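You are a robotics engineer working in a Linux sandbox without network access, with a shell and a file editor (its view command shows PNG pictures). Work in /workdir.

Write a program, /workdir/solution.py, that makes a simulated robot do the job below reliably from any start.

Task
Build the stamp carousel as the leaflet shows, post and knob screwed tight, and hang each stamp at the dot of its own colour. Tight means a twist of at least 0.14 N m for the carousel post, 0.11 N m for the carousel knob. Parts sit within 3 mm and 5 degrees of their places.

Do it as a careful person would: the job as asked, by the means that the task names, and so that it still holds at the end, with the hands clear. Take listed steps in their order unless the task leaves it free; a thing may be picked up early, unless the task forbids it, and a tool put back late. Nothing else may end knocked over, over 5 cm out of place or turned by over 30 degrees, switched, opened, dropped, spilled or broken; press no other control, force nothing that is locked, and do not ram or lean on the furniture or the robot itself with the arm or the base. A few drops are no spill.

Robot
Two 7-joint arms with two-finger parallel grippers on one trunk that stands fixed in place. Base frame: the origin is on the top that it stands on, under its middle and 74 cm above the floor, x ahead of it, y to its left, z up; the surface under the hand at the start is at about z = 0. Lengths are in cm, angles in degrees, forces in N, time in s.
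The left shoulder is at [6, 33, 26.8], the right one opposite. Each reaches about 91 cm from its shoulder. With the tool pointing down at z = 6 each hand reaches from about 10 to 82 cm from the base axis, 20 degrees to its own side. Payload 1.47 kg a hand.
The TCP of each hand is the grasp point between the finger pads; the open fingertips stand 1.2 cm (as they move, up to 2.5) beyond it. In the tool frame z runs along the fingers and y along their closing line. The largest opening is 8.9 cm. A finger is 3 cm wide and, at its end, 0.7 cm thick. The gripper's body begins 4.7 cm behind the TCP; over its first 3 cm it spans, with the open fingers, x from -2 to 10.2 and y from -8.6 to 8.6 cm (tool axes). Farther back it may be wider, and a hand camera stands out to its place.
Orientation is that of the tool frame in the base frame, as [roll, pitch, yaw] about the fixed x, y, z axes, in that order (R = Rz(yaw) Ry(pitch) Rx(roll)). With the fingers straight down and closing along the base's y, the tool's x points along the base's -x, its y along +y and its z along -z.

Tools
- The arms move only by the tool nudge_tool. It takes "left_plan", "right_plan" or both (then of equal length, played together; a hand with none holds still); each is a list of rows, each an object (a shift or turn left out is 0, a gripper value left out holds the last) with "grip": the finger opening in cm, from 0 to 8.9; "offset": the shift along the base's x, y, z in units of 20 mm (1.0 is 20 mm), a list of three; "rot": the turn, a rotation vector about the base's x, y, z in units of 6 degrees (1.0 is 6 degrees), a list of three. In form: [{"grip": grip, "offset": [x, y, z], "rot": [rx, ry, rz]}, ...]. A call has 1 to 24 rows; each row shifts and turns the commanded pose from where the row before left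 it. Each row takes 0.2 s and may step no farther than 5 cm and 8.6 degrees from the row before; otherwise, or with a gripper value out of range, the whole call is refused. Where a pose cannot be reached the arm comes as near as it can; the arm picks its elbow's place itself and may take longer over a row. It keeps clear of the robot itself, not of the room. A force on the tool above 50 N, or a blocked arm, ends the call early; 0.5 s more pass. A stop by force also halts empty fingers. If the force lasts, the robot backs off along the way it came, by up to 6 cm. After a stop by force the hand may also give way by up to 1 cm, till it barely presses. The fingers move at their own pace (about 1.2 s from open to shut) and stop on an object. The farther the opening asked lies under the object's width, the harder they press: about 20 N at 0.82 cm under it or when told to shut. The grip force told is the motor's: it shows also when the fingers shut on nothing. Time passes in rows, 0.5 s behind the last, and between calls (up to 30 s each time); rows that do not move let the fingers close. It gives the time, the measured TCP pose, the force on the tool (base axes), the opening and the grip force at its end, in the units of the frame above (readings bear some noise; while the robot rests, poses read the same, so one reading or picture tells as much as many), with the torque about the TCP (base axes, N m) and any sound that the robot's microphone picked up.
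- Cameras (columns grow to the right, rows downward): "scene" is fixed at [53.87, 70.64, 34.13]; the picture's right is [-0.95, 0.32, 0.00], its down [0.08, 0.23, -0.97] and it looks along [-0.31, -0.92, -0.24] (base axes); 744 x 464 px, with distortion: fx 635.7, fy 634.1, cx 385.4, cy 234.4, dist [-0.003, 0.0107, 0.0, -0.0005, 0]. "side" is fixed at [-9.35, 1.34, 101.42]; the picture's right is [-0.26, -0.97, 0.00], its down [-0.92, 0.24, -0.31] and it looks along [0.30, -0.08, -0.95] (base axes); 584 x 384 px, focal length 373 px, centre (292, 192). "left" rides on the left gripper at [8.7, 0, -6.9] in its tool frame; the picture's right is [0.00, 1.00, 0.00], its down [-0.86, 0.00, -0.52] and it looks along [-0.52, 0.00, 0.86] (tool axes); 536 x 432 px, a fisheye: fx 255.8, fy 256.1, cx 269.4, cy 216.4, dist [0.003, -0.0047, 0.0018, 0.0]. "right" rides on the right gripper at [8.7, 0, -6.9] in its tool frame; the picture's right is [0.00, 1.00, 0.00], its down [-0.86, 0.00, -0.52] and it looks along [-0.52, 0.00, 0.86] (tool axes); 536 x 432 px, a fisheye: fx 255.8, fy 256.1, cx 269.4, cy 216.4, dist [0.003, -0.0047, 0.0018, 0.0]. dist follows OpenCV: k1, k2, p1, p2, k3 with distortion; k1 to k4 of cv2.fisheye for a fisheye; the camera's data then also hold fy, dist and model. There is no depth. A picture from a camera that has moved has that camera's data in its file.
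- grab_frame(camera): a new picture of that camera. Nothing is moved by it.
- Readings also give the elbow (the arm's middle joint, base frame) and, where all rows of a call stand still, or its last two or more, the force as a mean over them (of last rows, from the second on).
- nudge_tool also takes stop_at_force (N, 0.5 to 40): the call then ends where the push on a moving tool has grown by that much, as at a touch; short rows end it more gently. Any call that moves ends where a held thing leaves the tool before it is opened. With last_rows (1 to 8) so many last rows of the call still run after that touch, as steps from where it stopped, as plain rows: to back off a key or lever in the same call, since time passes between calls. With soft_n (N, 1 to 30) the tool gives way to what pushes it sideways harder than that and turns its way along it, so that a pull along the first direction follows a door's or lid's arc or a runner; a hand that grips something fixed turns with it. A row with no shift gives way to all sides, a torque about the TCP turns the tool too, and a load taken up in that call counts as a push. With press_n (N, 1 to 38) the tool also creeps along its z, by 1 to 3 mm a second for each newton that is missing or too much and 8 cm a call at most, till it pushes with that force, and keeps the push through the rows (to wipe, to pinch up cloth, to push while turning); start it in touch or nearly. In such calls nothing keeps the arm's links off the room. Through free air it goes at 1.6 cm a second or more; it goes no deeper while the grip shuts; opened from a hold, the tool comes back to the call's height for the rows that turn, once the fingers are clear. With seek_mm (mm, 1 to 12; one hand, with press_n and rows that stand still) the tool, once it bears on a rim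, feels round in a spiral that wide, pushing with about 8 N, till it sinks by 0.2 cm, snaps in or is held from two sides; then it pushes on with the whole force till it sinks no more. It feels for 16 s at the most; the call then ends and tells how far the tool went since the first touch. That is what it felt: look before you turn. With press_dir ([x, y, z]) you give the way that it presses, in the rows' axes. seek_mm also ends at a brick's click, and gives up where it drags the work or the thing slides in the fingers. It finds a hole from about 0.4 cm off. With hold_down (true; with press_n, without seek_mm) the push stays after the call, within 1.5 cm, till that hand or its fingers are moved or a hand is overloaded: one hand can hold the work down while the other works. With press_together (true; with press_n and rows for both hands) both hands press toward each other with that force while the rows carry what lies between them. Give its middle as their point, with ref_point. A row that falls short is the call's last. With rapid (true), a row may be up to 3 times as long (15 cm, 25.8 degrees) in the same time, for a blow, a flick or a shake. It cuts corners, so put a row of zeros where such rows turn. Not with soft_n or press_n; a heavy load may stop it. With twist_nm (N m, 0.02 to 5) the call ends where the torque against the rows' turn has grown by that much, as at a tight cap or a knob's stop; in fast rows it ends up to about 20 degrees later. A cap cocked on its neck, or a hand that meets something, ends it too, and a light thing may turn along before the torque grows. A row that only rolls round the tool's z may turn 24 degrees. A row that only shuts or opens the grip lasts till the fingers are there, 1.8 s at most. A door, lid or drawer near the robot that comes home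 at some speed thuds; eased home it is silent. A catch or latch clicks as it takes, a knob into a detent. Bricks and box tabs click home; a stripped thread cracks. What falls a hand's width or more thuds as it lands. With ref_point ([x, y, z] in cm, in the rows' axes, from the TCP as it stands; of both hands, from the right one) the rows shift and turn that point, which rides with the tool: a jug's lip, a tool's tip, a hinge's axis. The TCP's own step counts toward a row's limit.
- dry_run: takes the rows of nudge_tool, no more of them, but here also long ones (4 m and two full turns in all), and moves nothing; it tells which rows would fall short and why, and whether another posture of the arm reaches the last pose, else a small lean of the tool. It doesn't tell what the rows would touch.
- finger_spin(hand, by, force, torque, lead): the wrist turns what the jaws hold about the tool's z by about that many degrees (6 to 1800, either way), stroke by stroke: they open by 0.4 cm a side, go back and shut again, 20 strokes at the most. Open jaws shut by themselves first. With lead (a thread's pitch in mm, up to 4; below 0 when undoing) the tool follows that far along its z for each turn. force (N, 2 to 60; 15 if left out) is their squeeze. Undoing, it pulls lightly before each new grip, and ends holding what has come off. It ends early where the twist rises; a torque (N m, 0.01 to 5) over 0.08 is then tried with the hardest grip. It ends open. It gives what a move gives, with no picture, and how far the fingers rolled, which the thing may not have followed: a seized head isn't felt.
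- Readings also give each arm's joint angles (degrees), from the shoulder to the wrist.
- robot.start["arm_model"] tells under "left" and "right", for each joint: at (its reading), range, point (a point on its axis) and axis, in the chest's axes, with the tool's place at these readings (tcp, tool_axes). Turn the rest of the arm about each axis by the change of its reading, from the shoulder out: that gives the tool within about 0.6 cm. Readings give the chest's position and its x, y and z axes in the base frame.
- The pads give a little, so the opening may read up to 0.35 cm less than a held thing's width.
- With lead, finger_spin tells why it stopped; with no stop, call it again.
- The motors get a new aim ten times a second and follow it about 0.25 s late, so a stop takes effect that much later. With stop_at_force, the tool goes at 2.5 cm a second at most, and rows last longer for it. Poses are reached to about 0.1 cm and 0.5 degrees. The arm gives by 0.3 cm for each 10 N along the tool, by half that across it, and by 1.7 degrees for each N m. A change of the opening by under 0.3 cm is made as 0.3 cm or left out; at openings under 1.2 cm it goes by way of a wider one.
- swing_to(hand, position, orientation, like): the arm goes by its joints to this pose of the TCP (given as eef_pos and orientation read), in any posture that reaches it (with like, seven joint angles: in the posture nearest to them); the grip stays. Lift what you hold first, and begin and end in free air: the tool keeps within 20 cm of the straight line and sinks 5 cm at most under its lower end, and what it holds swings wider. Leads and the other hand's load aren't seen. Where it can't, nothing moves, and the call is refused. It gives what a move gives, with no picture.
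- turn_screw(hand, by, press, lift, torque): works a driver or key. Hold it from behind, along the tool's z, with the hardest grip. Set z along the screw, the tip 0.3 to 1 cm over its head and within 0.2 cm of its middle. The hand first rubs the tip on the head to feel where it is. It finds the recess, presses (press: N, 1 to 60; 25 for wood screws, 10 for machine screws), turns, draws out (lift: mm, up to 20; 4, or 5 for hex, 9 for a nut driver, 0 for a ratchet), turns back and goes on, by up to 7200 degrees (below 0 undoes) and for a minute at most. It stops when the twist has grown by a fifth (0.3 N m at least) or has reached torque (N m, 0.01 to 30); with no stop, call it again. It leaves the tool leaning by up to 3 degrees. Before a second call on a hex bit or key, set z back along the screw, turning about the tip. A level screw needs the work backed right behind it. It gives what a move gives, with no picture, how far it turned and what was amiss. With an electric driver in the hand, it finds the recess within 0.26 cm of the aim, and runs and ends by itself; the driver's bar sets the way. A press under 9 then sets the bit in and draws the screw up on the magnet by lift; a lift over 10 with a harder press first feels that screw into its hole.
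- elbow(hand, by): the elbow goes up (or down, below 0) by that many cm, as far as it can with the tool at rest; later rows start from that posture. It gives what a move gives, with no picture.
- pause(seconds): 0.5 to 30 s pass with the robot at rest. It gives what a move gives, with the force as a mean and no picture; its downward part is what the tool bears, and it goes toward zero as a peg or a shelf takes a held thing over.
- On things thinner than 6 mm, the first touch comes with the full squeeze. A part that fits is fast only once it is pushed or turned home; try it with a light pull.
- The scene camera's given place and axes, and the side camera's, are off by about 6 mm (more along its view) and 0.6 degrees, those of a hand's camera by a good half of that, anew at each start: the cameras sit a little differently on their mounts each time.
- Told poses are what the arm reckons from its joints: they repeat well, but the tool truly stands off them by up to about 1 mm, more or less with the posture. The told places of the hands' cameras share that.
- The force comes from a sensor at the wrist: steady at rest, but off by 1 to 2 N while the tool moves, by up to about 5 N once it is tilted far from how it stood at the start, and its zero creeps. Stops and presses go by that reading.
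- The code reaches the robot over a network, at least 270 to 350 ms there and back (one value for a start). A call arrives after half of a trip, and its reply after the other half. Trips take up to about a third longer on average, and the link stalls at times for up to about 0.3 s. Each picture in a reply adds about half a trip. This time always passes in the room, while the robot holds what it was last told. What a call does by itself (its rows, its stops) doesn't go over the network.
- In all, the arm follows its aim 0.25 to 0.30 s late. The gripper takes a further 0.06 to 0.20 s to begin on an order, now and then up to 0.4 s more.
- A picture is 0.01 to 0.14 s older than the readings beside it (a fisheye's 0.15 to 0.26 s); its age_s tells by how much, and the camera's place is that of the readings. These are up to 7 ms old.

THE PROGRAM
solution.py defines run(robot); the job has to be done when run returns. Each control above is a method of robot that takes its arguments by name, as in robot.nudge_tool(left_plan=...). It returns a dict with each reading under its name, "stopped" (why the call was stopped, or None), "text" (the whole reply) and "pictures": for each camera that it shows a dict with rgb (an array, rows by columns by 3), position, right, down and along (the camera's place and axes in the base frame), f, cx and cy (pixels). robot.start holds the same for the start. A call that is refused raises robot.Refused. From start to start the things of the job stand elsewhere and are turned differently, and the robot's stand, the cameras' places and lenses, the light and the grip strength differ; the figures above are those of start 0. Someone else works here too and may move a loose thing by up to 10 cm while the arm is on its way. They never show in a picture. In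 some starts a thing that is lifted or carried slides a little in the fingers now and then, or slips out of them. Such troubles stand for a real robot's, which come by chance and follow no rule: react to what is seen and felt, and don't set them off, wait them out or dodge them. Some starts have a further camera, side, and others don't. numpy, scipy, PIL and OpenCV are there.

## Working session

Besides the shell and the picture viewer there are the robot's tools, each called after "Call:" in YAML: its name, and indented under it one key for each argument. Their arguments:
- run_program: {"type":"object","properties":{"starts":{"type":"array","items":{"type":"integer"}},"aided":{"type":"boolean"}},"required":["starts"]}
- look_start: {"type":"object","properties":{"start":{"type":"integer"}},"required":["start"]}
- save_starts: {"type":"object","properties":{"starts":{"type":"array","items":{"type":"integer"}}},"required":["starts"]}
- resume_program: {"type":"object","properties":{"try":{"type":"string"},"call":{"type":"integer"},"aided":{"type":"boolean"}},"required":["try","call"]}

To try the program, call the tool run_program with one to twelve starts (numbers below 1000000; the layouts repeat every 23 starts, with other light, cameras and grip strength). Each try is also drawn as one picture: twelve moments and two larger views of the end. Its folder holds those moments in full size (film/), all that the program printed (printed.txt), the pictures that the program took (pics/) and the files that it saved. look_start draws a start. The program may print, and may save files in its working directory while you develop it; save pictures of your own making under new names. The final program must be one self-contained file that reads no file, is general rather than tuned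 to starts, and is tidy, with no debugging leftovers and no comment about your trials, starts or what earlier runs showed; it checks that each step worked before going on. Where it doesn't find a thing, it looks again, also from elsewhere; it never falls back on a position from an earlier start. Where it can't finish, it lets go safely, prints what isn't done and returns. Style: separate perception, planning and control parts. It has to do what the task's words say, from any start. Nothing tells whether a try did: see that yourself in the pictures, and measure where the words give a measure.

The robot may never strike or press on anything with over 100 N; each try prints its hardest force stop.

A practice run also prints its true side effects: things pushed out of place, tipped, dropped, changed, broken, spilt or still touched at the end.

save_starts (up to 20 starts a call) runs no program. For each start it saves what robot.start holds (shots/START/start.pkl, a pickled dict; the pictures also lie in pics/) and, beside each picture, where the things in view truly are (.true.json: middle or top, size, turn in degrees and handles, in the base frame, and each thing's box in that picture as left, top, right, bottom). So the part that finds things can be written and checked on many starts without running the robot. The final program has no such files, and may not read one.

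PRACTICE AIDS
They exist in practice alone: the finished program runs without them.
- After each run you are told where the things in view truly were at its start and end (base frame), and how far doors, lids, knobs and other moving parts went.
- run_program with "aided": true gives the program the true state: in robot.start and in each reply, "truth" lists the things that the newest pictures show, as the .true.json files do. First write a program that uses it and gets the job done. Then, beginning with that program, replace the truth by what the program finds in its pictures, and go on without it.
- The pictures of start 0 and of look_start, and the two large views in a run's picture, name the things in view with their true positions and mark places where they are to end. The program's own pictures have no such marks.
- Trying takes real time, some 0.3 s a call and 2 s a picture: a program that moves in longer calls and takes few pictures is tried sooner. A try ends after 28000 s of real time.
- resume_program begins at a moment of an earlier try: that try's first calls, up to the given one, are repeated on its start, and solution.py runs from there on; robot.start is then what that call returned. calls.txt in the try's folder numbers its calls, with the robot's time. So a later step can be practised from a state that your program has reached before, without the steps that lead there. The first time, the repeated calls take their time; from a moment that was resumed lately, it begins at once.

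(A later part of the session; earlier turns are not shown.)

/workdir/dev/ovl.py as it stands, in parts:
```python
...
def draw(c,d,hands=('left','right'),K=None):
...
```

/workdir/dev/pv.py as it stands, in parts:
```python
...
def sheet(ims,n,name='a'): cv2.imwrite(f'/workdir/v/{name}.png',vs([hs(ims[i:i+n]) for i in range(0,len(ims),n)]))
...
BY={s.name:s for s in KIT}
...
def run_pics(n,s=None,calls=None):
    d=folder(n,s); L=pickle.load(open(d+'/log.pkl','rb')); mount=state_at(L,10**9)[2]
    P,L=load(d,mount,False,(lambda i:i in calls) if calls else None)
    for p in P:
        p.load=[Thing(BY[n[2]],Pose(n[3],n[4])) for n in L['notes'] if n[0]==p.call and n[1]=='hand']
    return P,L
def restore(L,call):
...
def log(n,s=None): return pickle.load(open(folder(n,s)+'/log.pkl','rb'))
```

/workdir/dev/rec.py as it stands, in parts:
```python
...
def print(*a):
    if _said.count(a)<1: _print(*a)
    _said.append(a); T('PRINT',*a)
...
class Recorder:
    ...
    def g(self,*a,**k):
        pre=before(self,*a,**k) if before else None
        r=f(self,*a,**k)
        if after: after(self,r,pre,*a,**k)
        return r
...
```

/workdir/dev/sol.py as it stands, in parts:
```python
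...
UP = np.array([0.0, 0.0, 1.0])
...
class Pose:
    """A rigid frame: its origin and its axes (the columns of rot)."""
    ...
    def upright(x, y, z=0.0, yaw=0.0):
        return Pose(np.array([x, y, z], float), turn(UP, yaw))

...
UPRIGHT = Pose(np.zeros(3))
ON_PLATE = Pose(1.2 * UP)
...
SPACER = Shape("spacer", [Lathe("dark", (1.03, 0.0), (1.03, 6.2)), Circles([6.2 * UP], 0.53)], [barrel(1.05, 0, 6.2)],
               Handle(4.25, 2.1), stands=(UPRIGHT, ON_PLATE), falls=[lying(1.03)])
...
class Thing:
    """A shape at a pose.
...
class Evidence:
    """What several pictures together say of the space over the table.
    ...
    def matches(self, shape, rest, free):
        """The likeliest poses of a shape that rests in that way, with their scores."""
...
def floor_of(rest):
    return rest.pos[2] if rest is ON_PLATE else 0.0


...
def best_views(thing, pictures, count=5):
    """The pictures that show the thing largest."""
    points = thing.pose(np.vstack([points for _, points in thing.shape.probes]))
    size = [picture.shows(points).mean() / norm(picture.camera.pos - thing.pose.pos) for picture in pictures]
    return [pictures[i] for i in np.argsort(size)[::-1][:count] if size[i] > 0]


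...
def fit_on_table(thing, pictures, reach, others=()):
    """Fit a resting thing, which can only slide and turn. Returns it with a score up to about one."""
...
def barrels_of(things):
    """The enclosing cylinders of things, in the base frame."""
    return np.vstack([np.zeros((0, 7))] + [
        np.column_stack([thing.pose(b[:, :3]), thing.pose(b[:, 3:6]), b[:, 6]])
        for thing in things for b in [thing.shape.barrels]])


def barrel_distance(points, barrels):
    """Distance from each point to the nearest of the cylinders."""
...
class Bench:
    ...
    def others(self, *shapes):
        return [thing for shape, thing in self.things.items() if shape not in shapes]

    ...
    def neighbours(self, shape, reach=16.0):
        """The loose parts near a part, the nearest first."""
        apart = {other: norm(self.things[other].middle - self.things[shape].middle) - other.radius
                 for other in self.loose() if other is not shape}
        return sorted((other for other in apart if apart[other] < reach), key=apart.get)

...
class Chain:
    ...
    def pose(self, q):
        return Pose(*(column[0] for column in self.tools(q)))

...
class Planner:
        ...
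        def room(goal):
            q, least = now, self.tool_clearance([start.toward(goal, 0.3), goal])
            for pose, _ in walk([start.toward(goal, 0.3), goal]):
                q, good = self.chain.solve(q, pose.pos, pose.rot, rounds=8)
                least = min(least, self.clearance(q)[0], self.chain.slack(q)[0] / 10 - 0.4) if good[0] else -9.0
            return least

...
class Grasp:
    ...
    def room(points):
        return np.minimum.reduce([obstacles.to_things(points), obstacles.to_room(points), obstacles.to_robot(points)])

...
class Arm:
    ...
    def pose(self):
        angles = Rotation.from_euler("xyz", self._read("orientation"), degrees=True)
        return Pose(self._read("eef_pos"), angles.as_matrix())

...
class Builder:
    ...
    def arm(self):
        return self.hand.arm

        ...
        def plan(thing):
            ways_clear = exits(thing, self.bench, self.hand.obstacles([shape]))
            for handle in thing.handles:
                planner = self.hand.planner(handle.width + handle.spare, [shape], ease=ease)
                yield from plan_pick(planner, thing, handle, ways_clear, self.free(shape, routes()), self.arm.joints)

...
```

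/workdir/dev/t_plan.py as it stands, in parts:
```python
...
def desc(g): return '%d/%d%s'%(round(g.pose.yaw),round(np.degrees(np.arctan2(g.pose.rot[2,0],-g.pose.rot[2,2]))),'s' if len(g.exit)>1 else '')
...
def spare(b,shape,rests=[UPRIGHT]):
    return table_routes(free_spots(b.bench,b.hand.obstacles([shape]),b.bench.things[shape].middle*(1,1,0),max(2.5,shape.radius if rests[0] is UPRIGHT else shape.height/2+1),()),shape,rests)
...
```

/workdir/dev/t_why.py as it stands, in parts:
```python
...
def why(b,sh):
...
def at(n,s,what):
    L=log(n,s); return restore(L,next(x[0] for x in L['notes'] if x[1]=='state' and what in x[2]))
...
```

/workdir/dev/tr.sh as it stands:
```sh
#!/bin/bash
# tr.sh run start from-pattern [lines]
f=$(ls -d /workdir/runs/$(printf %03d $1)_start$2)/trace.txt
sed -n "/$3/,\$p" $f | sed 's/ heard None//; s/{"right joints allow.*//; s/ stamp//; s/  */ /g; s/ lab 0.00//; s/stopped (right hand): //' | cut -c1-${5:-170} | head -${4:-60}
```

```bash
cd /workdir && cat dev/pv.py dev/rec.py && ls runs | tail -3; ls; 
```

```text
import sys; sys.path.insert(0,'/workdir/dev')
import pickle,glob,os,time
from cam import hs,vs,truth,start
from sol import *
np.set_printoptions(precision=2,suppress=True,linewidth=200)
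class Fake:
    def __init__(s,start): s.start=start
def folder(n,s=None): return sorted(glob.glob(f'/workdir/runs/{n:03d}_start{"*" if s is None else s}'))[0]
def load(d,mount=None,first=True,only=None):
    "pictures of a run; each has .call"
    L=pickle.load(open(d+'/log.pkl','rb')); S=L['start']; mount=mount or Mount()
    r,l=Arm(Fake(S),'right'),Arm(Fake(S),'left'); mast=np.vstack([beads(*c,2.0) for c in MAST_CAPSULES])
    files=[f for f in sorted(glob.glob(d+'/pics/*_right.png'),key=lambda f:int(os.path.basename(f).split('_')[0])) if int(os.path.basename(f).split('_')[0])>0]
    out=[]; k=0
    def add(data,i):
        p=Picture(data,r.pose,r.gap,mount,np.vstack([mast,l.spheres(),r.spheres(False)])); p.call=i; out.append(p)
    if first and 'right' in S.get('pictures',{}): add(S['pictures']['right'],0)
    for i,(name,kw,c) in enumerate(L['calls'],1):
        if 'right_eef_pos' in c: r.reading=l.reading=c
        if 'right' in c.get('pictures',{}):
            if only is None or only(i): add(dict(c['pictures']['right'],rgb=cv2.imread(files[k])[...,::-1]),i)
            k+=1
    return out,L
def bgr(pic,gain=170): return np.clip(pic.rgb[...,::-1]*gain,0,255).astype(np.uint8)
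def draw(pic,things,others=(),zoom=4,size=None,at=None,gain=170,text=None):
    im=bgr(pic,gain)
    tr=[Trace(t,pic,[o for o in list(things)+list(others) if o is not t],3) for t in things]
    px=np.vstack([t.pixels for t in tr]+[np.zeros((0,2))])
    if size is None: c=pic.size/2; size=pic.size
    else: c=pic.project(np.array(at,float)) if at is not None else (px.min(0)+px.max(0))/2 if len(px) else pic.size/2
    size=np.broadcast_to(size,2); o=np.round(c-size/2)
    M=np.array([[zoom,0,-o[0]*zoom],[0,zoom,-o[1]*zoom]],float)
    im=cv2.warpAffine(im,M,tuple(int(a*zoom) for a in size),flags=cv2.INTER_CUBIC)
    for t in tr:
        if not len(t.points): continue
        off,w=t.edges(.8)
        for p,k in zip(t.pixels,w): cv2.circle(im,tuple(int(v) for v in (p-o)*zoom*8),9 if zoom>2 else 5,(0,255,0) if k>.4 else (0,0,255),-1,cv2.LINE_AA,3)
    if text is not None: cv2.putText(im,str(text),(4,16),0,.55,(0,255,255),2)
    return im
def sheet(ims,n,name='a'): cv2.imwrite(f'/workdir/v/{name}.png',vs([hs(ims[i:i+n]) for i in range(0,len(ims),n)]))
def true_things(s):
    out={}
    for n,t in truth(s).items():
        x,y,_=t['centre']; z=t['foot_top_z'][0]; c=n.split()[0]
        if 'stamp' in n: out[c]=Thing(next(x for x in DISC_OF if x.name.startswith(c)),Pose.upright(x,y,z,t['yaw']-90))
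        else:
            sh={'carousel':FOOT,'spacer':SPACER,'large':LARGE_DISC,'small':SMALL_DISC}[c]; out[sh.name]=Thing(sh,Pose.upright(x,y,z,t['yaw']))
    return out
SETS=[(19,s) for s in (0,1,2,3,4,5,6,7,8,9,11)]+[(18,15),(18,18)]
def calibrated(n,s):
    m=Mount(); a,b,c=pickle.load(open('/workdir/dev/cal.pkl','rb'))[s]; m.error=Pose(a,b); P,L=load(folder(n,s),m)
    return P,{k:Thing(t.shape,Pose(*c[k])) for k,t in true_things(s).items()}
BY={s.name:s for s in KIT}
def state_at(L,call):
    "things known at a call (from notes)"
    things={}; mounted=set(); mount=Mount(); st=None
    for n in L['notes']:
        if n[0]>call: break
        if n[1]=='state':
            st=n[3]; things={BY[k]:Thing(BY[k],Pose(p,r),0,l) for k,(p,r,l) in st['bench']['things'].items()}; mount.error=Pose(*st['mount']); mounted={BY[k] for k in st['bench']['mounted']}
        elif n[1] in('refit','mounted','stock'): things[BY[n[2]]]=Thing(BY[n[2]],Pose(n[3],n[4]))
    return things,mounted,mount,st
def run_pics(n,s=None,calls=None):
    d=folder(n,s); L=pickle.load(open(d+'/log.pkl','rb')); mount=state_at(L,10**9)[2]
    P,L=load(d,mount,False,(lambda i:i in calls) if calls else None)
    for p in P:
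        p.load=[Thing(BY[n[2]],Pose(n[3],n[4])) for n in L['notes'] if n[0]==p.call and n[1]=='hand']
    return P,L
def restore(L,call):
    "a Builder (no robot) as it was after that call"
    things,mounted,mount,st=state_at(L,call); b=Builder(Fake(L['start'])); B=b.bench; s=st['bench']
    B.things,B.mounted,B.calibrated=things,mounted,True
    B.room=Room(tuple(Line(*w) for w in s['walls']),Line(*s['leaflet']))
    if s['clutter']: B.clutter=Clutter.__new__(Clutter); vars(B.clutter).update(s['clutter'])
    b.hand=b.right; b.hand.mount.error=mount.error; b.stale=False
    c=next(c for _,_,c in L['calls'][call-1::-1] if 'right_eef_pos' in c); b.arm.reading=b.left.arm.reading=c; b.arm.aim=b.arm.pose
    return b
def log(n,s=None): return pickle.load(open(folder(n,s)+'/log.pkl','rb'))
import sys, pickle, time, traceback, io
_LOG=open('trace.txt','w',buffering=1)
def T(*a): _LOG.write('[%d] '%len(REC.calls)+' '.join(str(x) for x in a)+'\n')
_print=print
_said=[]
def print(*a):
    if _said.count(a)<1: _print(*a)
    _said.append(a); T('PRINT',*a)
np.set_printoptions(precision=2,suppress=True,linewidth=200)
LIMIT=1500
class Recorder:
    def __init__(s, robot):
        s._r=robot; s.start=robot.start; s.Refused=robot.Refused; s.calls=[]; s.notes=[]
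    def __getattr__(s,name):
        f=getattr(s._r,name)
        def call(**kw):
            if len(s.calls)>LIMIT: raise RuntimeError('call budget')
            try: r=f(**kw)
            except s.Refused as e:
                s.calls.append((name,kw,{'refused':str(e)})); T('REFUSED',name,str(e)[:120]); raise
            c={k:v for k,v in r.items() if k not in('pictures','text')}; c['pictures']={k:{a:b for a,b in v.items() if a!='rgb'} for k,v in r.get('pictures',{}).items()}
            s.calls.append((name,kw,c))
            if name=='swing_to' and not r.get('stopped') and np.abs(np.array(r[kw['hand']+'_joint angles'])-kw['like']).max()>15: T('DEVIATED',np.round(kw['like']),r[kw['hand']+'_joint angles'])
            if name=='finger_spin' and not r.get('stopped') and r['fingers rolled']<870: T('SPINTEXT',r['text'][-260:].replace('\n',' / '))
            if r.get('stopped') or r.get('heard') or name=='finger_spin' or 'seek_mm' in kw:
                T('  ~',name,'seek' if 'seek_mm' in kw else '',(r.get('stopped') or '')[:70],'heard',r.get('heard'),r.get('right_eef_pos'),r.get('right_contact_force'),{k:v for k,v in c.items() if not k.startswith(('left_','right_','chest','pictures','stopped','truth','heard','right joints','clock'))})
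            return r
        return call
    def save(s): pickle.dump(dict(start=s.start,calls=s.calls,notes=s.notes),open('log.pkl','wb'))
def _spy(cls,name,after=None,before=None):
    f=getattr(cls,name)
    def g(self,*a,**k):
        pre=before(self,*a,**k) if before else None
        r=f(self,*a,**k)
        if after: after(self,r,pre,*a,**k)
        return r
    setattr(cls,name,g)
def _P(p): return '%s y%.1f t%.1f'%(p.pos,p.yaw,p.tilt)
def _note(kind,t): REC.notes.append((len(REC.calls),kind,t.shape.name,t.pose.pos,t.pose.rot))
def _refit(self,r,pre,shape,pics):
    t=self.things[shape]
    if len(pics)<3 or not r: T('refit',shape.name,r,'d',t.pose.pos-pre.pose.pos,'yaw %.1f tilt %.1f sup %.2f paint %.2f lab %.2f'%(wrap(t.pose.yaw-pre.pose.yaw),t.pose.tilt,t.support,paint_match(t,pics,self.others(shape)),t.label)); _note('refit',t)
def _mounted(self,r,pre,shape,pics,*a):
    if shape not in self.things: return
    t=self.things[shape]; d=self.seat(shape).inverse()@t.pose
    T('mounted',shape.name,r,'rel',d(shape.height/2*UP)-shape.height/2*UP,rotvec(d.rot),'sup %.2f paint %.2f'%(t.support,paint_match(t,pics,self.others(shape)))); _note('mounted',t)
_was=lambda self,shape,*a: self.things.get(shape)
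_spy(Bench,'refit',_refit,_was); _spy(Bench,'refit_mounted',_mounted,_was)
def _car(self,r,pre,pics,disc=None):
    d=disc or next((d for d in (SMALL_DISC,LARGE_DISC) if d in self.mounted),None)
    if d: _refit(self,r,pre[d],d,pics)
_spy(Bench,'refit_carousel',_car,lambda self,*a: dict(self.things))
_spy(Bench,'take_stock',lambda self,r,pre,*a: (T('stock: missing',[s.name for s in KIT if s not in self.things],'lying',[t.shape.name for t in self.others() if not t.stands],'changed',[(t.shape.name,_P(t.pose)) for t in self.others() if pre and (t.shape not in pre or pose_distance(t.pose,pre[t.shape].pose)>.5)],'leaflet %.1f'%self.room.leaflet.point[0]),[_note('stock',t) for t in self.others()]),lambda self,*a: dict(self.things))
def _looked(self,pic,pre):
    if self.load:
        d=self.load.pose@pre.pose.inverse(); g=np.array([0,0,PAD_DEPTH])
        T('inhand',self.load.shape.name,'d',d(g)-g,rotvec(d.rot),'sup %.2f'%self.load.support); _note('hand',pic.load[0])
_spy(Hand,'look',_looked,lambda self: self.load)
_spy(Hand,'take',None,lambda self,t,g: T('take',t.shape.name,_P(t.pose),'side %.0f lean %.0f w %.1f exit %d'%(g.pose.yaw,np.degrees(np.arctan2(g.pose.rot[2,0],-g.pose.rot[2,2])),g.width,len(g.exit))))
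_spy(Hand,'release',None,lambda self,t,mounted=False: T('release',t.shape.name,'off',self.held().pose.pos-t.pose.pos,'F',self.arm.force))
_spy(Hand,'lower',lambda self,r,pre,h,st: r and T('lower %.2f'%(self.held().pose.pos[2]-SEAT[self.load.shape]),'xy',(self.held().pose.pos-self.bench.seat(self.load.shape).pos)[:2],'F',self.arm.force))
_spy(Hand,'is_caught',lambda self,r,pre: T('caught',r,[c['right_contact_force'] for n,k,c in REC.calls[-5:] if n=='pause']))
_spy(Builder,'work_with',None,lambda self,h: h is not self.hand and T('work with',h.arm.side))
def _state(b): return dict(bench=b.bench,mount=b.hand.mount,load=b.hand.load,way_out=b.hand.way_out,tight=b.tight,stale=b.stale,aim=b.arm.aim,held=b.arm.held_width)
def _attempt(self,what,*a):
    T('=====',what,'cpu %.0f clock %s'%(time.process_time(),self.arm.reading.get('clock')))
    st=_state(self); st['bench']=dict(vars(self.bench)); st['mount']=self.right.mount.error
    for k in('mount','aim'): st[k]=(st[k].pos,st[k].rot)
    b=st['bench']; st['bench']=dict(things={s.name:(t.pose.pos,t.pose.rot,t.label) for s,t in b['things'].items()},mounted=[s.name for s in b['mounted']],walls=[(w.point,w.facing) for w in b['room'].walls],leaflet=(b['room'].leaflet.point,b['room'].leaflet.facing),clutter=b['clutter'] and vars(b['clutter']))
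    st['load']=st['load'] and (st['load'].shape.name,st['load'].pose.pos,st['load'].pose.rot); st['way_out']=[(p.pos,p.rot) for p in st['way_out']]; st['tight']=[s.name for s in st['tight']]
    REC.notes.append((len(REC.calls),'state',what,st))
_spy(Builder,'attempt',None,_attempt)
_spy(Arm,'unload',lambda self,r,pre,*a: T('  wrench . %.3f F'%r,pre-self.force),lambda self,*a: self.force)
import resource
_run=run
def run(robot):
    global REC
    REC=r=Recorder(robot); t=time.process_time()
    try: _run(r)
    except RuntimeError as e: print(e)
    finally: r.save(); T('cpu %.0f s, calls %d, rss %d'%(time.process_time()-t,len(r.calls),resource.getrusage(0).ru_maxrss/1024))
035_start43
035_start44
035_start45
dev
pics
runs
shots
solution.py
src
start0
v
```

```bash
cd /workdir && dev/tr.sh 35 45 "put the spacer on" 40 220; cd dev; cat > t1.py <<'E'
from t_why import *
b=at(35,45,'spacer'); B=b.bench
for s,t in B.things.items():
    if s not in B.mounted: print(s.name,t.pose.pos,round(t.pose.yaw))
print(B.room.walls[0].point,B.room.leaflet.point)
for sh in [SPACER]+B.neighbours(SPACER):
    why(b,sh)
    for ease in (0,.7):
        t=time.time(); r=spare(b,sh); ch=plan(b,sh,r,b.arm.joints,ease); print('  plan',ease,len(r),[desc(c[2]) for c in ch],time.time()-t)
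E
python3 t1.py
```

```text
[331] ===== put the spacer on cpu 72 clock 751.3
[331] work with left
[332] work with right
[333] PRINT Trying to put the spacer on: the spacer can't be moved to a free spot.
[333] PRINT Stopping: could not put the spacer on.
[333] ===== put a part down cpu 77 clock 759.1
[333] ===== take the hand away cpu 77 clock 759.1
[334] PRINT Not done: spacer not in place, small disc not in place, knob not in place, teal not in place, brown stamp not in place, grey stamp not in place, pink stamp not in place, knob not tight.
[334] cpu 77 s, calls 334, rss 373
foot [31.05 -7.92  0.  ] 0
peg plate [ 45.29 -11.18   0.  ] 83
small disc [ 40.98 -37.7    0.  ] 86
brown stamp [ 30.49 -41.69   0.  ] -90
grey stamp [20.68 15.06  0.  ] -133
pink stamp [ 22.46 -30.2    0.  ] 106
spacer [ 15.46 -50.45   1.03] 47
knob [16.79 -4.27 -0.  ] 0
teal stamp [26.   20.75  0.  ] -135
[ 25.   -49.25   0.  ] [ 50.73 -12.33   0.  ]
spacer [ 15.46 -50.45   1.03] wall -1 exits 18 [3, 3] near [] clutter 11.1
    right best tool -7.16 n 0 0 []
    left best tool -7.16 n 0 0 []
  plan 0 24 [] 0.5371701717376709
  plan 0.7 24 [] 0.5512619018554688
```

```bash
cd /workdir && cat src/28_find.py src/22_room.py; dev/tr.sh 35 45 "=====" 6 250
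```

```text
def tones(rgb):
    """Colours in the terms of PAINTS."""
    red, green, blue = np.moveaxis(np.log(rgb + 0.03), -1, 0)
    return np.stack([(red + green + blue) / 3, red - green, blue - green], -1)


def likeness(tone, paint):
    """From one where the tone is that of the paint to zero where it is clearly another."""
    middle, leeway = np.array(PAINTS[paint], np.float32)
    excess = (np.abs(tone - middle) - leeway).clip(0) / (0.35 * leeway + (0.0, 0.012, 0.015))
    return np.exp(-(excess ** 2).sum(-1))


class Evidence:
    """What several pictures together say of the space over the table.

    odds tell how likely a thing is at each place: it is seldom beside the leaflet and never in a wall.
    """
    CELL = 0.4

    def __init__(self, pictures, room):
        self.pictures, wall = pictures, room.walls[0]
        self.points = grid(np.arange(-8, 68, self.CELL), wall.point[1] + np.arange(-6, 92, self.CELL))
        ahead = room.leaflet.distance(self.points)
        self.odds = (wall.distance(self.points) > 0.3) * (ahead > -9) * np.where(ahead > -1, 1.0, 0.7)
        self._levels, self._layers = {}, {}

    def level(self, index):
        """For each picture the tones at that height, and where it shows them."""
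        if index not in self._levels:
            points = self.points + (index + 0.5) * self.CELL * UP
            self._levels[index] = (
                np.array([tones(picture.colours(points)) for picture in self.pictures], np.float16),
                np.array([picture.shows(points) for picture in self.pictures]))
        return self._levels[index]

    def layer(self, paint, index):
        """The share of the pictures that show the paint at each point of that height."""
        if (paint, index) not in self._layers:
            tone, seen = self.level(index)
            share = (likeness(tone, paint) * seen).sum(0) / seen.sum(0).clip(2)
            self._layers[paint, index] = share.astype(np.float32)
        return self._layers[paint, index]

    def _mean_over(self, paint, offsets):
        width, depth = self.points.shape[:2]
        total = np.zeros((width, depth), np.float32)
        for i, j, k in np.floor(offsets / self.CELL + (0.5, 0.5, 0)).astype(int):
            if abs(i) < width and abs(j) < depth:
                total[max(-i, 0):width - max(i, 0), max(-j, 0):depth - max(j, 0)] += self.layer(paint, max(k, 0))[
                    max(i, 0):width + min(i, 0), max(j, 0):depth + min(j, 0)]
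        return total / len(offsets)

    def matches(self, shape, rest, free):
        """The likeliest poses of a shape that rests in that way, with their scores."""
        probes = [(paint, rest(points)) for paint, points in shape.probes]
        probes += [("plate" if rest is ON_PLATE else "bare", surround(shape, rest) + floor_of(rest) * UP)]
        period = shape.period if rest.tilt < 1 or rest.tilt > 179 else 360
        reach = max(norm(points[:, :2]).max() for _, points in probes)
        best, yaws = np.full(free.shape, -np.inf), np.zeros(free.shape)
        for yaw in np.arange(0, max(period, 1), np.clip(50 / reach, 5, 20)):
            score = np.mean([np.log(0.08 + self._mean_over(paint, points @ turn(UP, yaw).T))
                             for paint, points in probes], 0)
            yaws[score > best] = yaw
            best = np.maximum(best, score)
        best = np.exp(best) * self.odds
        peaks = np.argwhere(free & (best == ndimage.maximum_filter(best, 7)))
        peaks = peaks[np.argsort(-best[tuple(peaks.T)])[:3]]
        return [(best[i, j], Pose.upright(*self.points[i, j, :2], yaw=yaws[i, j]) @ rest) for i, j in peaks]

    def free_matches(self, shape, lead, area, barrels, levels=34, count=3000):
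        """Likely poses of any kind over the area and outside the barrels, the best first.

        They are sought round the blobs of one of the shape's paints, the one with the number lead.
        """
        def score(middles, rots):
            total = 1.0 * (middles[:, 2] + (rots[:, 2] @ (shape.hull - core).T).min(1) > -0.4)
            for (_, points), volume in zip(shape.probes, volumes):
                cells = (middles[:, None] + (points - core) @ rots.transpose(0, 2, 1) - corner) / self.CELL
                total *= 0.08 + ndimage.map_coordinates(volume, np.moveaxis(cells, -1, 0), order=1).mean(1)
            return total

        corner, core = self.points[0, 0] + self.CELL / 2 * UP, shape.probes[lead][1].mean(0)
        free = np.stack([barrel_distance(self.points + (index + 0.5) * self.CELL * UP, barrels) > 0.1
                         for index in range(levels)], -1) & (area & (self.odds > 0))[..., None]
        volumes = [np.stack([self.layer(paint, index) for index in range(levels)], -1) for paint, _ in shape.probes]
        volumes[lead] = (volumes[lead] - 2 * ndimage.uniform_filter(volumes[lead], 13, mode="constant")).clip(0)
        volumes = [volume * free for volume in volumes]
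        dense, rng, matches = ndimage.uniform_filter(volumes[lead], 3), np.random.default_rng(0), []
        peaks = np.argwhere((dense == ndimage.maximum_filter(dense, 9)) & (dense > 0.15))
        for peak in peaks[np.argsort(-dense[tuple(peaks.T)])[:15]]:
            middles, rots = corner + peak * self.CELL, np.eye(3)
            for shift, angle in ((0.6, 180), (0.3, 20), (0.15, 10)):
                turns = Rotation.from_rotvec(rng.normal(0, angle, (count, 3)), degrees=True).as_matrix()
                middles = np.resize(middles, (count, 3)) + rng.normal(0, shift, (count, 3))
                rots = turns @ np.resize(rots, turns.shape)
                scores = score(middles, rots)
                best = np.argsort(-scores)[:40]
                middles, rots = middles[best], rots[best]
            matches.append((scores.max(), Pose(middles[0] - rots[0] @ core, rots[0])))
        return [pose for _, pose in sorted(matches, key=lambda match: -match[0])]


def floor_of(rest):
    return rest.pos[2] if rest is ON_PLATE else 0.0


@functools.lru_cache(maxsize=None)
def surround(shape, rest):
    """Points on the table just round a resting shape."""
    hulls = [cv2.convexHull(rest(points)[:, :2].astype(np.float32)) for _, points in shape.filling]
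    plan = np.vstack(hulls)[:, 0]
    around = np.random.default_rng(0).uniform(plan.min(0) - 1.5, plan.max(0) + 1.5, (600, 2))
    apart = np.array([min(-cv2.pointPolygonTest(hull, point, True) for hull in hulls) for point in around])
    return np.pad(scattered(around[(apart > 0.5) & (apart < 1.0)], 20), ((0, 0), (0, 1)))


def best_views(thing, pictures, count=5):
    """The pictures that show the thing largest."""
    points = thing.pose(np.vstack([points for _, points in thing.shape.probes]))
    size = [picture.shows(points).mean() / norm(picture.camera.pos - thing.pose.pos) for picture in pictures]
    return [pictures[i] for i in np.argsort(size)[::-1][:count] if size[i] > 0]


def paint_match(thing, pictures, others=()):
    """How well the pictures show the thing's paints where they belong. Dots may bear a sheen."""
    shares, weights = [], []
    for paint, points in thing.shape.probes:
        points, own = thing.pose(points), [solid for solid in thing.shape.solids if solid.paint in (paint, "sheet")]
        rgb = np.vstack([picture.colours(points)[picture.shows(points, [thing, *others], own)] for picture in pictures])
        sheens = (0.0, 0.15, 0.3) if len(points) == 1 else (0.0,)
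        if len(rgb):
            shares.append(np.max([likeness(tones((rgb - sheen).clip(0)), paint) for sheen in sheens], 0).mean())
            weights.append(min(len(rgb) / len(points), 0.5))
    return float(np.exp(np.average(np.log(0.08 + np.array(shares)), weights=weights))) if shares else 0.0


def has_vanished(thing, picture, others):
    """Whether the picture shows bare table where the thing should be."""
    points = thing.pose(np.vstack([points for _, points in thing.shape.probes]))
    seen = picture.shows(points, others)
    return (seen.mean() > 0.8 and likeness(tones(picture.colours(points[seen])), "bare").mean() > 0.7
            and paint_match(thing, [picture], others) < 0.35)


def is_other_stamp(stamp, pictures, others):
    """Whether what was taken for this stamp looks clearly more like one of another colour."""
    views = best_views(stamp, pictures)
    match = {shape: paint_match(Thing(shape, stamp.pose), views, others) for shape in DISC_OF}
    return max(match.values()) > match[stamp.shape] + 0.15


def read_label(stamp, pictures, others=()):
    """A stamp with its front on the side that looks less like bare wood; any other thing as it is."""
    if stamp.shape not in DISC_OF:
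        return stamp
    along = np.linspace(-1, 1, 7) * (stamp.shape.length / 2 - 0.6)
    lead = stamp.label
    for side, picture in itertools.product((1, -1), pictures):
        face = stamp.pose([(side * 0.98, y, z) for y in along for z in (0.55, 0.72, 0.9)])
        ray, seen = picture.camera.pos - face.mean(0), picture.shows(face, [stamp, *others])
        pixels = picture.focal[0] * side * (ray @ stamp.pose.rot[:, 0]) / (ray @ ray)
        if pixels > 1.5 and seen.mean() > 0.5:
            _, red, blue = tones(picture.colours(face[seen])).mean(0)
            lead += side * np.clip(0.27 - (red - blue), -0.1, 0.1) * min(pixels - 1.5, 4.0)
    return replace(stamp, pose=stamp.pose @ Pose.upright(0, 0, yaw=0 if lead >= 0 else 180), label=abs(lead))


def fit_on_table(thing, pictures, reach, others=()):
    """Fit a resting thing, which can only slide and turn. Returns it with a score up to about one."""
    turns = thing.shape.period or not thing.stands
    span, frame = (reach, reach, 0, 0, 0, 16 if turns else 0), Pose.upright(*thing.middle[:2])
    best = fit(thing, pictures, span, frame, others)
    if isinstance(thing.shape, Stamp) and thing.stands and best.support < 0.6:
        turned = [best.at(best.pose @ Pose.upright(0, 0, yaw=yaw)) for yaw in (-60, -30, 30, 60, 90)]
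        best = max([best] + [fit(stamp, pictures, span, frame, others) for stamp in turned], key=lambda t: t.support)
    return best, best.support * paint_match(best, pictures, others)


def fit_on_post(disc, pictures, others):
    """Fit a mounted disc, which spins and rocks.

    Its dots tell which fork is which, but only pictures from several sides show them reliably;
    with fewer, the disc is taken to have turned as little as may be.
    """
    def spun(thing, angle):
        return thing.at(thing.pose @ Pose.upright(0, 0, yaw=angle))

    best = fit(disc, pictures, (0.15, 0.15, 0.12, 2.5, 2.5, 10), others=others)
    if best.support < 0.55:
        rough = max((fit(spun(disc, angle), pictures, (0.7, 0.7, 0, 0, 0, 10), others=others)
                     for angle in np.arange(0, disc.shape.bearings[1], 15)), key=lambda thing: thing.support)
        again = fit(rough, pictures, (0.15, 0.15, 0.12, 2.5, 2.5, 3), others=others)
        best = again if again.support > best.support + 0.05 else best
    alike = [spun(best, angle) for angle in disc.shape.bearings]
    if len(pictures) > 3:
        return max(alike, key=lambda thing: paint_match(thing, pictures, others))
    return min(alike, key=lambda thing: abs(wrap(thing.pose.yaw - disc.pose.yaw)))


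def fit_in_hand(load, picture):
    """Fit a held thing, given in the tool's frame.

    One picture says little about depth, so the thing is taken to sit as it was gripped, but for a
    small slide along its axis, unless the picture plainly shows it elsewhere between the pads.
    """
    shape, thing, closing = load.shape, load.at(picture.tool @ load.pose), picture.tool.rot[:, 1]
    axis = unit(thing.pose.axis - (thing.pose.axis @ closing) * closing)
    frame = Pose(picture.tool((0, 0, PAD_DEPTH)), np.column_stack([np.cross(closing, axis), closing, axis]))
    swing, spin = min(3.0, 14.0 / max(shape.handle.height, shape.radius)), 12 if shape.period else 0
    near = fit(thing, [picture], (0.3 if shape in DISC_OF.values() else 0, 0.06, 0.4, 0.5, swing, spin), frame)
    far = fit(thing, [picture], (0.9, 0.06, 1.2, 0.5, 9, spin), frame)
    slid = near.support < min(far.support - 0.15, 0.62) and norm(far.hull - near.hull).max() > 0.45
    best = far if slid else near
    return best.at(picture.tool.inverse() @ best.pose) if best.support > 0.35 else replace(load, support=best.support)


def find(shape, evidence, known, rests):
    """The best match for the shape where no known thing is, and its score; None and 0 if none."""
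    barrels = barrels_of(known)
    matches = sorted((match for rest in rests for match in evidence.matches(
        shape, rest, barrel_distance(evidence.points + (floor_of(rest) + 0.7) * UP, barrels) > 0.1)),
        key=lambda match: -match[0])
    found = [(None, 0.0)]
    for score, pose in matches[:4]:
        if score > 0.25 and score > 0.7 * matches[0][0]:
            thing = Thing(shape, pose)
            found.append(fit_on_table(thing, best_views(thing, evidence.pictures), 0.9, known))
    return max(found, key=lambda pair: pair[1])


def find_astray(shape, evidence, known, places):
    """Like find, for a shape that has come to lean or lie on something else, not far from one of the places."""
    near, found = np.min([norm(evidence.points - place) for place in places], 0) < 20, [(None, 0.0)]
    for lead in range(len(shape.probes[:2])):
        for rough in evidence.free_matches(shape, lead, near, barrels_of(known))[:2]:
            views = best_views(Thing(shape, rough), evidence.pictures)
            for spin in range(0, 180 if shape in DISC_OF else 1, 45) if views else ():
                thing = Thing(shape, rough @ Pose.upright(0, 0, yaw=spin))
                for span in ((0.6, 0.6, 0.6, 14, 14, 25), (0.3, 0.3, 0.3, 6, 6, 10)):
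                    thing = fit(thing, views, span, Pose(thing.middle, thing.pose.rot), known)
                found.append((thing, thing.support * paint_match(thing, views, known)))
    return max(found, key=lambda pair: pair[1])


class Clutter:
    """Whatever else stands on the table: the space through which no picture shows bare table."""
    LEVELS = range(1, 36, 2)

    def __init__(self, evidence, known, room):
        ground = evidence.points + 0.6 * UP
        solid = (barrel_distance(ground, barrels_of(known)) > 1.6) & (room.distance(ground) > 1.5)
        layers = []
        for index in self.LEVELS:
            tone, seen = evidence.level(index)
            bare = ((likeness(tone, "bare") > 0.5) & seen).sum(0)
            solid = ndimage.binary_opening(solid & (seen.sum(0) > 1) & (bare <= 0.15 * seen.sum(0)), np.ones((2, 2)))
            layers.append(ndimage.maximum_filter(solid, 2)[::2, ::2])
        self.cell, self.corner = 2 * evidence.CELL, ground[0, 0]
        free = ~np.stack(layers, -1)
        self.field = ndimage.distance_transform_edt(free) * self.cell - 0.6 if not free.all() else free * 100.0

    def distance(self, points):
        cells = (points - self.corner) / self.cell
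        inside = cells.clip(0, np.array(self.field.shape) - 1)
        return np.hypot(ndimage.map_coordinates(self.field, np.moveaxis(inside, -1, 0), order=1).clip(0),
                        norm(cells - inside) * self.cell)


def barrels_of(things):
    """The enclosing cylinders of things, in the base frame."""
    return np.vstack([np.zeros((0, 7))] + [
        np.column_stack([thing.pose(b[:, :3]), thing.pose(b[:, 3:6]), b[:, 6]])
        for thing in things for b in [thing.shape.barrels]])


def barrel_distance(points, barrels):
    """Distance from each point to the nearest of the cylinders."""
    if not len(barrels):
        return np.full(points.shape[:-1], np.inf)
    middle, along = (barrels[:, :3] + barrels[:, 3:6]) / 2, barrels[:, 3:6] - barrels[:, :3]
    height = points @ unit(along).T - (middle * unit(along)).sum(1)
    squared = (points ** 2).sum(-1)[..., None] - 2 * points @ middle.T + (middle ** 2).sum(1) - height ** 2
    out, over = np.sqrt(squared.clip(0)) - barrels[:, 6], np.abs(height) - norm(along) / 2
    return (np.hypot(out.clip(0), over.clip(0)) + np.maximum(out, over).clip(None, 0)).min(-1)
@dataclass(frozen=True)
class Line:
    """A straight line on the table: a point on it, and the azimuth of its free side."""
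    point: np.ndarray
    facing: float

    def distance(self, points):
        return (points - self.point) @ heading(self.facing)


@dataclass(frozen=True)
class Room:
    """The wall on the right and the leaflet, which leans back from its lower edge to the rear wall."""
    walls: tuple
    leaflet: Line = Line(np.array([47.0, 0.0, 0.0]), 180.0)
    SLOPE = np.radians(60.0)
    DEPTH = 15.0

    @staticmethod
    def around(body):
        """The tightest room that the robot could stand in as it does."""
        walls = []
        for facing in (80.0, 100.0):
            reach = (body[:, :3] @ heading(facing) - body[:, 3]).min() - 2.5
            walls.append(Line(reach * heading(facing), facing))
        return Room(tuple(walls))

    def distance(self, points):
        ahead, z = self.leaflet.distance(points), points[..., 2]
        return np.minimum.reduce([ahead * np.sin(self.SLOPE) + z * np.cos(self.SLOPE), ahead + self.DEPTH,
                                  HEADROOM - z, *(wall.distance(points) for wall in self.walls)])


def find_wall(pictures):
    """The nearest long straight edge on the right of the table, or None."""
    cell, depth, frame = 0.25, 60.0, Pose.upright(25.0, -38.0, yaw=-90.0)
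    sideways = np.arange(-27, 27, 0.75)
    points = frame(grid(np.arange(-6, depth + 6, cell), sideways))
    total, count = np.zeros(points.shape[:2]), np.zeros(points.shape[:2])
    for picture in pictures:
        pixels = picture.project(points)
        step = 1.5 * unit(picture.project(points + (0, 0.1, 0)) - pixels)
        near, far = picture.sample(pixels + step), picture.sample(pixels - step)
        contrast = norm(near - far) / (norm(near + far) / 2 + 0.4)
        seen = picture.shows(points)
        total += seen * ndimage.maximum_filter1d(seen * contrast ** 2 / (contrast ** 2 + 0.06 ** 2), 3, 0)
        count += seen
    offsets, angles = np.arange(0, depth, cell), np.arange(-12, 12.1, 0.5)
    rows = np.round((6 + offsets[:, None, None] + np.tan(np.radians(angles))[:, None] * sideways) / cell)
    cells = rows.astype(int).clip(0, len(points) - 1), np.arange(len(sideways))
    score = total[cells].sum(-1) / count[cells].sum(-1).clip(0.4 * len(sideways))
    score -= ndimage.minimum_filter1d(score, int(5 / cell), 0)
    best = score.max(1)
    peaks = (best == ndimage.maximum_filter1d(best, int(4 / cell))) & (best > max(0.3, 0.6 * best.max()))
    if not peaks.any():
        return None
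    first = peaks.argmax()
    return Line(frame((offsets[first], 0, 0)), 90.0 - angles[score[first].argmax()])


def find_leaflet(pictures, wall):
    """The leaflet's lower edge: where its print looks the same from every place. None if nowhere."""
    sideways, upward, _ = np.moveaxis(grid(np.arange(-18, 18, 0.5), np.arange(3, 22, 0.5)), -1, 0)[..., None]
    best, best_agreement = None, 0.6
    for ahead in np.arange(18, 42, 0.5):
        point, seen = wall.point + 36 * heading(wall.facing) + ahead * heading(wall.facing - 90), None
        for facing in wall.facing + 90 + np.array([0, -2, 2, -4, 4]):
            slope = UP * np.sin(Room.SLOPE) - heading(facing) * np.cos(Room.SLOPE)
            points = point + sideways * heading(facing + 90) + upward * slope
            seen = np.array([picture.shows(points) for picture in pictures]) if seen is None else seen
            grey = np.array([picture.sample(picture.project(points)).mean(-1) for picture in pictures])
            detail = ndimage.gaussian_filter(grey, (0, 0.8, 0.8)) - ndimage.gaussian_filter(grey, (0, 3, 3))
            detail = detail.clip(-0.1, 0.1) * seen
            power = (detail ** 2).sum(0)
            agreement = (detail.sum(0) ** 2 - power).sum() / (((seen.sum(0) - 1) * power).sum() + 1.0)
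            if agreement > best_agreement:
                best, best_agreement = Line(point, facing), agreement
    return best
[2] ===== make room round the foot cpu 1 clock 0.0
[2] work with right
[31] stock: missing [] lying ['spacer'] changed [] leaflet 50.7
[35] refit blue True d [ 0. -0.05 0. ] yaw 0.6 tilt 0.0 sup 0.61 paint 1.04 lab 0.99
[35] take blue [ 30.61 -20.35 0. ] y76.8 t0.0 side 0 lean 0 w 2.2 exit 1
[42] inhand blue d [ 0. 0.02 -0.1 ] [-0.02 -0.26 0.23] sup 0.67
```

```bash
cd /workdir && cat src/24_fit.py src/20_camera.py; cat dev/t_astray.py
```

```text
@dataclass(frozen=True)
class Thing:
    """A shape at a pose.

    support is the share of its outline that pictures bore out, and label is the weight of what
    has been seen of a stamp's label facing the way that the pose says.
    """
    shape: Shape
    pose: Pose
    support: float = 0.0
    label: float = 0.0

    def at(self, pose):
        return replace(self, pose=pose)

    @property
    def middle(self):
        return self.pose(self.shape.height / 2 * UP)

    @property
    def hull(self):
        return self.pose(self.shape.hull)

    @property
    def handles(self):
        return [self.shape.handle, self.shape.handle.by_the_tips()] if self.stands else self.shape.side_handles

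    @property
    def stands(self):
        return self.pose.tilt < 20


class Trace:
    """The outline of a thing as one picture should show it, and the edges that lie near it."""
    FAINT = 0.035

    def __init__(self, thing, picture, others, reach):
        eye = picture.camera.pos
        points, normals = thing.shape.outline(thing.pose.inverse()(eye))
        points, normals = thing.pose(points), normals @ thing.pose.rot.T
        seen = picture.shows(points + 0.06 * normals, [thing]) & picture.shows(points, others)
        self.picture, self.points, normals = picture, points[seen], normals[seen]
        self.pixels = picture.project(self.points)
        along = unit(picture.project(self.points + 0.02 * unit(np.cross(normals, eye - self.points))) - self.pixels)
        self.normals = along[:, ::-1] * (1, -1)
        self.reach = int(np.ceil(reach)) + 1
        steps = np.arange(-self.reach - 1, self.reach + 2)[:, None, None]
        strip = picture.sample(self.pixels[:, None, None] + steps * self.normals[:, None, None]
                               + np.array([-1.2, 0, 1.2])[:, None] * along[:, None, None])
        line = strip.mean(2)
        self.slope = norm(line[:, 2:] - line[:, :-2]) / 2
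        askew = norm(strip[:, 1:-1, 2] - strip[:, 1:-1, 0]) / 2.4
        contrast = (self.slope - 0.6 * askew).clip(0) / (line[:, 1:-1].mean(2) + 0.25)
        self.strength = contrast ** 2 / (contrast ** 2 + self.FAINT ** 2)

    def shifts(self, moved, camera=None):
        """How far the outline would move across itself, in pixels."""
        return ((self.picture.project(moved, camera) - self.pixels) * self.normals).sum(-1)

    def edges(self, doubt):
        """For each point the offset of its likeliest edge, and how much that edge counts."""
        before, here, after = self.slope[:, :-2], self.slope[:, 1:-1], self.slope[:, 2:]
        offsets = (np.arange(1 - self.reach, self.reach)
                   + (0.5 * (before - after) / np.minimum(before - 2 * here + after, -1e-6)).clip(-0.5, 0.5))
        weight = ((here >= before) & (here >= after)) * self.strength[:, 1:-1] * np.exp(-0.5 * (offsets / doubt) ** 2)
        best = (weight * np.sqrt(here)).argmax(1)[:, None]
        return tuple(np.take_along_axis(a, best, 1)[:, 0] for a in (offsets, weight))


def displaced(frame, step):
    """The motion given by a shift and a turn (six numbers) in the frame's own axes."""
    return frame @ Pose(step[:3], Rotation.from_rotvec(step[3:], degrees=True).as_matrix()) @ frame.inverse()


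def sensitivity(traces, frame):
    """Pixels of outline shift for each of the six ways of displacing a thing."""
    steps = 0.01 * np.eye(6)
    return np.vstack([np.column_stack([trace.shifts(displaced(frame, step)(trace.points)) / 0.01 for step in steps])
                      for trace in traces])


def best_vote(traces, jacobian, span, rng):
    """The displacement within the span that lays most of the outline on edges."""
    count = {1: 100, 2: 900, 3: 2500}.get(np.count_nonzero(span), 4000)
    steps = rng.uniform(-1, 1, (count, 6)) * span
    steps[0] = 0
    reach = traces[0].reach
    strength = np.vstack([trace.strength * np.sqrt(trace.slope / ndimage.maximum_filter1d(trace.slope + 1e-6, 5, 1))
                          for trace in traces])
    strength = ndimage.gaussian_filter1d(strength, 0.3 + reach / 14, 1) - 0.5 * ndimage.uniform_filter1d(strength, 9, 1)
    some = rng.permutation(len(strength))[:500]
    offsets = np.round(steps @ jacobian[some].T).astype(int).clip(-reach, reach) + reach
    return steps[strength[some, offsets].mean(1).argmax()]


def fit(thing, pictures, span, frame=None, others=()):
    """Move a thing till its outline lies on the pictures' edges.

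    span tells how far it may be off along and about the three axes of the frame,
    which is the thing's own unless another is given.
    """
    rng, span = np.random.default_rng(0), np.array(span, float)
    frame, total = frame or thing.pose, np.zeros(6)
    reach = 2.0
    for share, doubt in ((0, 0), (1, 0), (0.3, 0), (0, 1.5), (0, 1.0), (0, 0.8), (0, 0.8)):
        traces = [Trace(thing, picture, others, max(reach * share, 3)) for picture in pictures]
        if sum(len(trace.points) for trace in traces) < 12:
            return replace(thing, support=0.0)
        jacobian = sensitivity(traces, frame)
        if doubt:
            offsets, weight = (np.concatenate(column) for column in zip(*(trace.edges(doubt) for trace in traces)))
            prior = np.diag(4 / (span + 1e-6) ** 2)
            step = np.linalg.solve(jacobian.T * weight @ jacobian + prior,
                                   jacobian.T @ (weight * offsets) - prior @ total)
        elif share:
            step = best_vote(traces, jacobian, span * share, rng)
        else:
            reach = min(40.0, np.percentile(norm(jacobian * span), 90))
            continue
        motion = displaced(frame, step)
        thing, frame, total = thing.at(motion @ thing.pose), motion @ frame, total + step
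    return replace(thing, support=float(weight.mean()))
# =============================================================================
# Perception
# =============================================================================

class Mount:
    """How a hand camera truly sits, counted from the place that the robot tells for it."""

    def __init__(self):
        self.error = Pose(np.zeros(3))


class Picture:
    """One picture of a hand camera, with colours scaled so that the bare table reads one."""
    FIELD = 61.0

    def __init__(self, data, tool, gap, mount, body):
        axes = np.column_stack([data["right"], data["down"], data["along"]])
        self.told = Pose(np.array(data["position"], float), Rotation.from_matrix(axes).as_matrix())
        self.tool, self.gap, self.mount, self.load = tool, gap, mount, []
        self.focal = np.array([data["f"], data.get("fy", data["f"])], float)
        self.centre = np.array([data["cx"], data["cy"]], float)
        self.distortion = np.r_[np.array(data.get("dist", np.zeros(4)), float)[::-1], 1.0]
        self.rgb = cv2.GaussianBlur(np.asarray(data["rgb"], np.float32), (0, 0), 0.7)
        self.size = np.array(self.rgb.shape[1::-1])
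        self.depth = self._robot_depth(body)
        self.rgb /= self._table_colour()

    @property
    def camera(self):
        return self.told @ self.mount.error

    def _robot_depth(self, body):
        """For each pixel, how far one sees before the robot's body is in the way."""
        depth = np.full(self.size[::-1], 1e3, np.float32)
        eye, ring = self.camera.pos, heading(np.arange(0, 360, 30))
        for *centre, radius in body[np.argsort(-norm(body[:, :3] - eye))]:
            ray = centre - eye
            if norm(ray) > radius + 1 and angle_between(ray, self.camera.axis) < 100:
                facing = Rotation.align_vectors([ray], [UP])[0].as_matrix()
                rim = centre + ring @ facing.T * radius / np.sqrt(1 - (radius / norm(ray)) ** 2)
                cv2.fillPoly(depth, [np.round(self.project(rim)).astype(np.int32)], float(norm(ray) - radius / 2))
        return depth

    def _table_colour(self):
        """The commonest light colour where the picture may show the table."""
        spots = grid(np.arange(0, 52, 1.0), np.arange(-90, 40, 1.0)).reshape(-1, 3)
        spots = spots[np.argsort(norm(spots - self.camera.pos))]
        colours = self.colours(spots[self.shows(spots)][:2500])
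        if len(colours) < 50:
            colours = self.rgb[::8, ::8].reshape(-1, 3)
        light = colours.sum(1)
        return np.median(colours[light >= np.percentile(light, 40)], 0).clip(8)

    def project(self, points, camera=None):
        local = (camera or self.camera).inverse()(points)
        aside = norm(local[..., :2]) + 1e-9
        angle = np.arctan2(aside, local[..., 2])
        stretch = angle * np.polyval(self.distortion, angle ** 2) / aside
        return local[..., :2] * stretch[..., None] * self.focal + self.centre

    def covers(self, pixels, border=3):
        inside = ((pixels > border) & (pixels < self.size - 1 - border)).all(-1)
        return inside & (norm((pixels - self.centre) / self.focal) < np.radians(self.FIELD))

    def sample(self, pixels, layer=None):
        layer = self.rgb if layer is None else layer
        flat = pixels.reshape(-1, 2).astype(np.float32)
        rows = np.resize(flat, (len(flat) // 1024 + 1, 1024, 2))
        values = cv2.remap(layer, rows, None, cv2.INTER_LINEAR, borderMode=cv2.BORDER_REPLICATE)
        return values.reshape(-1, *layer.shape[2:])[:len(flat)].reshape(*pixels.shape[:-1], *layer.shape[2:])

    def colours(self, points):
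        return self.sample(self.project(points))

    def shows(self, points, things=(), through=()):
        """Which points are in the picture and behind neither the robot, its load nor the things.

        The solids named in through hide nothing.
        """
        eye, pixels = self.camera.pos, self.project(points)
        seen = self.covers(pixels)
        column, row = pixels[seen].astype(int).T
        seen[seen] = norm(points[seen] - eye) < self.depth[row, column]
        for solids, pose in [(hand_solids(self.gap), self.tool @ HAND_PLAN)] + [
                (thing.shape.solids, thing.pose) for thing in [*self.load, *things]]:
            local = pose.inverse()
            for solid in solids:
                if solid not in through:
                    seen[seen] = ~solid.hides(local(points[seen]), local(eye))
        return seen
from pv import *
import resource
def stock(n,s,call):
    L=log(n,s); P,_=run_pics(n,s,range(call-32,call+1)); b=restore(L,call); return b,P[-9:]
if __name__=='__main__':
  for a in sys.argv[1:]:
    n,s,call=map(int,a.split('/')[:3]); b,P=stock(n,s,call); B=b.bench; ev=Evidence(P,B.room); want=a.split('/')[3:]
    for sh in B.loose():
        if want and sh.name.split()[0] not in want: continue
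        t0=time.time(); t,sc=find_astray(sh,ev,B.others(sh),[B.things[sh].middle+(5,5,0),B.things[FOOT].middle]); k=B.things[sh]
        if t is None: print(sh.name,'none'); continue
        print('%-12s tilt %3.0f score %.2f off %.2f axis %.0f spin %.0f  %.0fs'%(sh.name,k.pose.tilt,sc,norm(t.middle-k.middle),angle_between(t.pose.axis,k.pose.axis),wrap((k.pose.inverse()@t.pose).yaw,sh.period or 1),time.time()-t0))
  print(resource.getrusage(0).ru_maxrss/1024)
```

```bash
cd /workdir/dev; cat > t1.py <<'E'
from t_astray import *
L=log(35,45); P,_=run_pics(35,45,range(3,32)); b=restore(L,next(x[0] for x in L['notes'] if x[1]=='state' and 'post on' in x[2])); B=b.bench
for n in L['notes']:
    if n[0]==31 and n[1]=='stock': B.things[BY[n[2]]]=Thing(BY[n[2]],Pose(n[3],n[4]))
print(len(P)); ev=Evidence(P,B.room); known=B.others(SPACER)
print([(t['name'],t.get('middle')) for t in L['start']['truth'] if 'spacer' in t['name']] if isinstance(L['start']['truth'],list) else L['start']['truth'].keys())
for rest in (UPRIGHT,ON_PLATE,*SPACER.falls):
    for sc,p in ev.matches(SPACER,rest,barrel_distance(ev.points+(floor_of(rest)+.7)*UP,barrels_of(known))>.1):
        t=Thing(SPACER,p); V=best_views(t,P); f,s2=fit_on_table(t,V,.9,known); print('%.2f'%sc,p.pos,round(p.tilt),'->',f.pose.pos,'%.2f sup %.2f'%(s2,f.support))
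t=Thing(SPACER,Pose.upright(23,-35.5)); g=B.things[SPACER]
sheet([draw(p,[t],known,3,110,t.middle) for p in best_views(t,P)]+[draw(p,[g],known,3,110,g.middle) for p in best_views(g,P)],5)
E
python3 t1.py
```

```text
9
[('spacer tube', None)]
0.80 [5.2  1.15 0.  ] 0 -> [ 5.9   1.96 -0.  ] 0.10 sup 0.13
0.80 [ 6.4  -0.45  0.  ] 0 -> [6.44 0.53 0.  ] 0.09 sup 0.12
0.79 [ 4.8  -2.85  0.  ] 0 -> [ 4.06 -2.46 -0.  ] 0.18 sup 0.17
0.33 [29.6  -8.45  1.2 ] 0 -> [29.77 -8.81  1.2 ] 0.13 sup 0.12
0.33 [32.4  -6.85  1.2 ] 0 -> [32.24 -7.22  1.2 ] 0.08 sup 0.07
0.29 [ 5.6  -0.05  1.2 ] 0 -> [4.69 0.8  1.2 ] 0.22 sup 0.21
0.82 [ 16.4  -49.25   1.03] 90 -> [ 15.46 -50.38   1.03] 0.32 sup 0.37
0.80 [19.6  -5.25  1.03] 90 -> [18.57 -4.67  1.03] 0.03 sup 0.16
0.80 [ 4.   -4.05  1.03] 90 -> [ 3.36 -3.05  1.03] 0.23 sup 0.29
```

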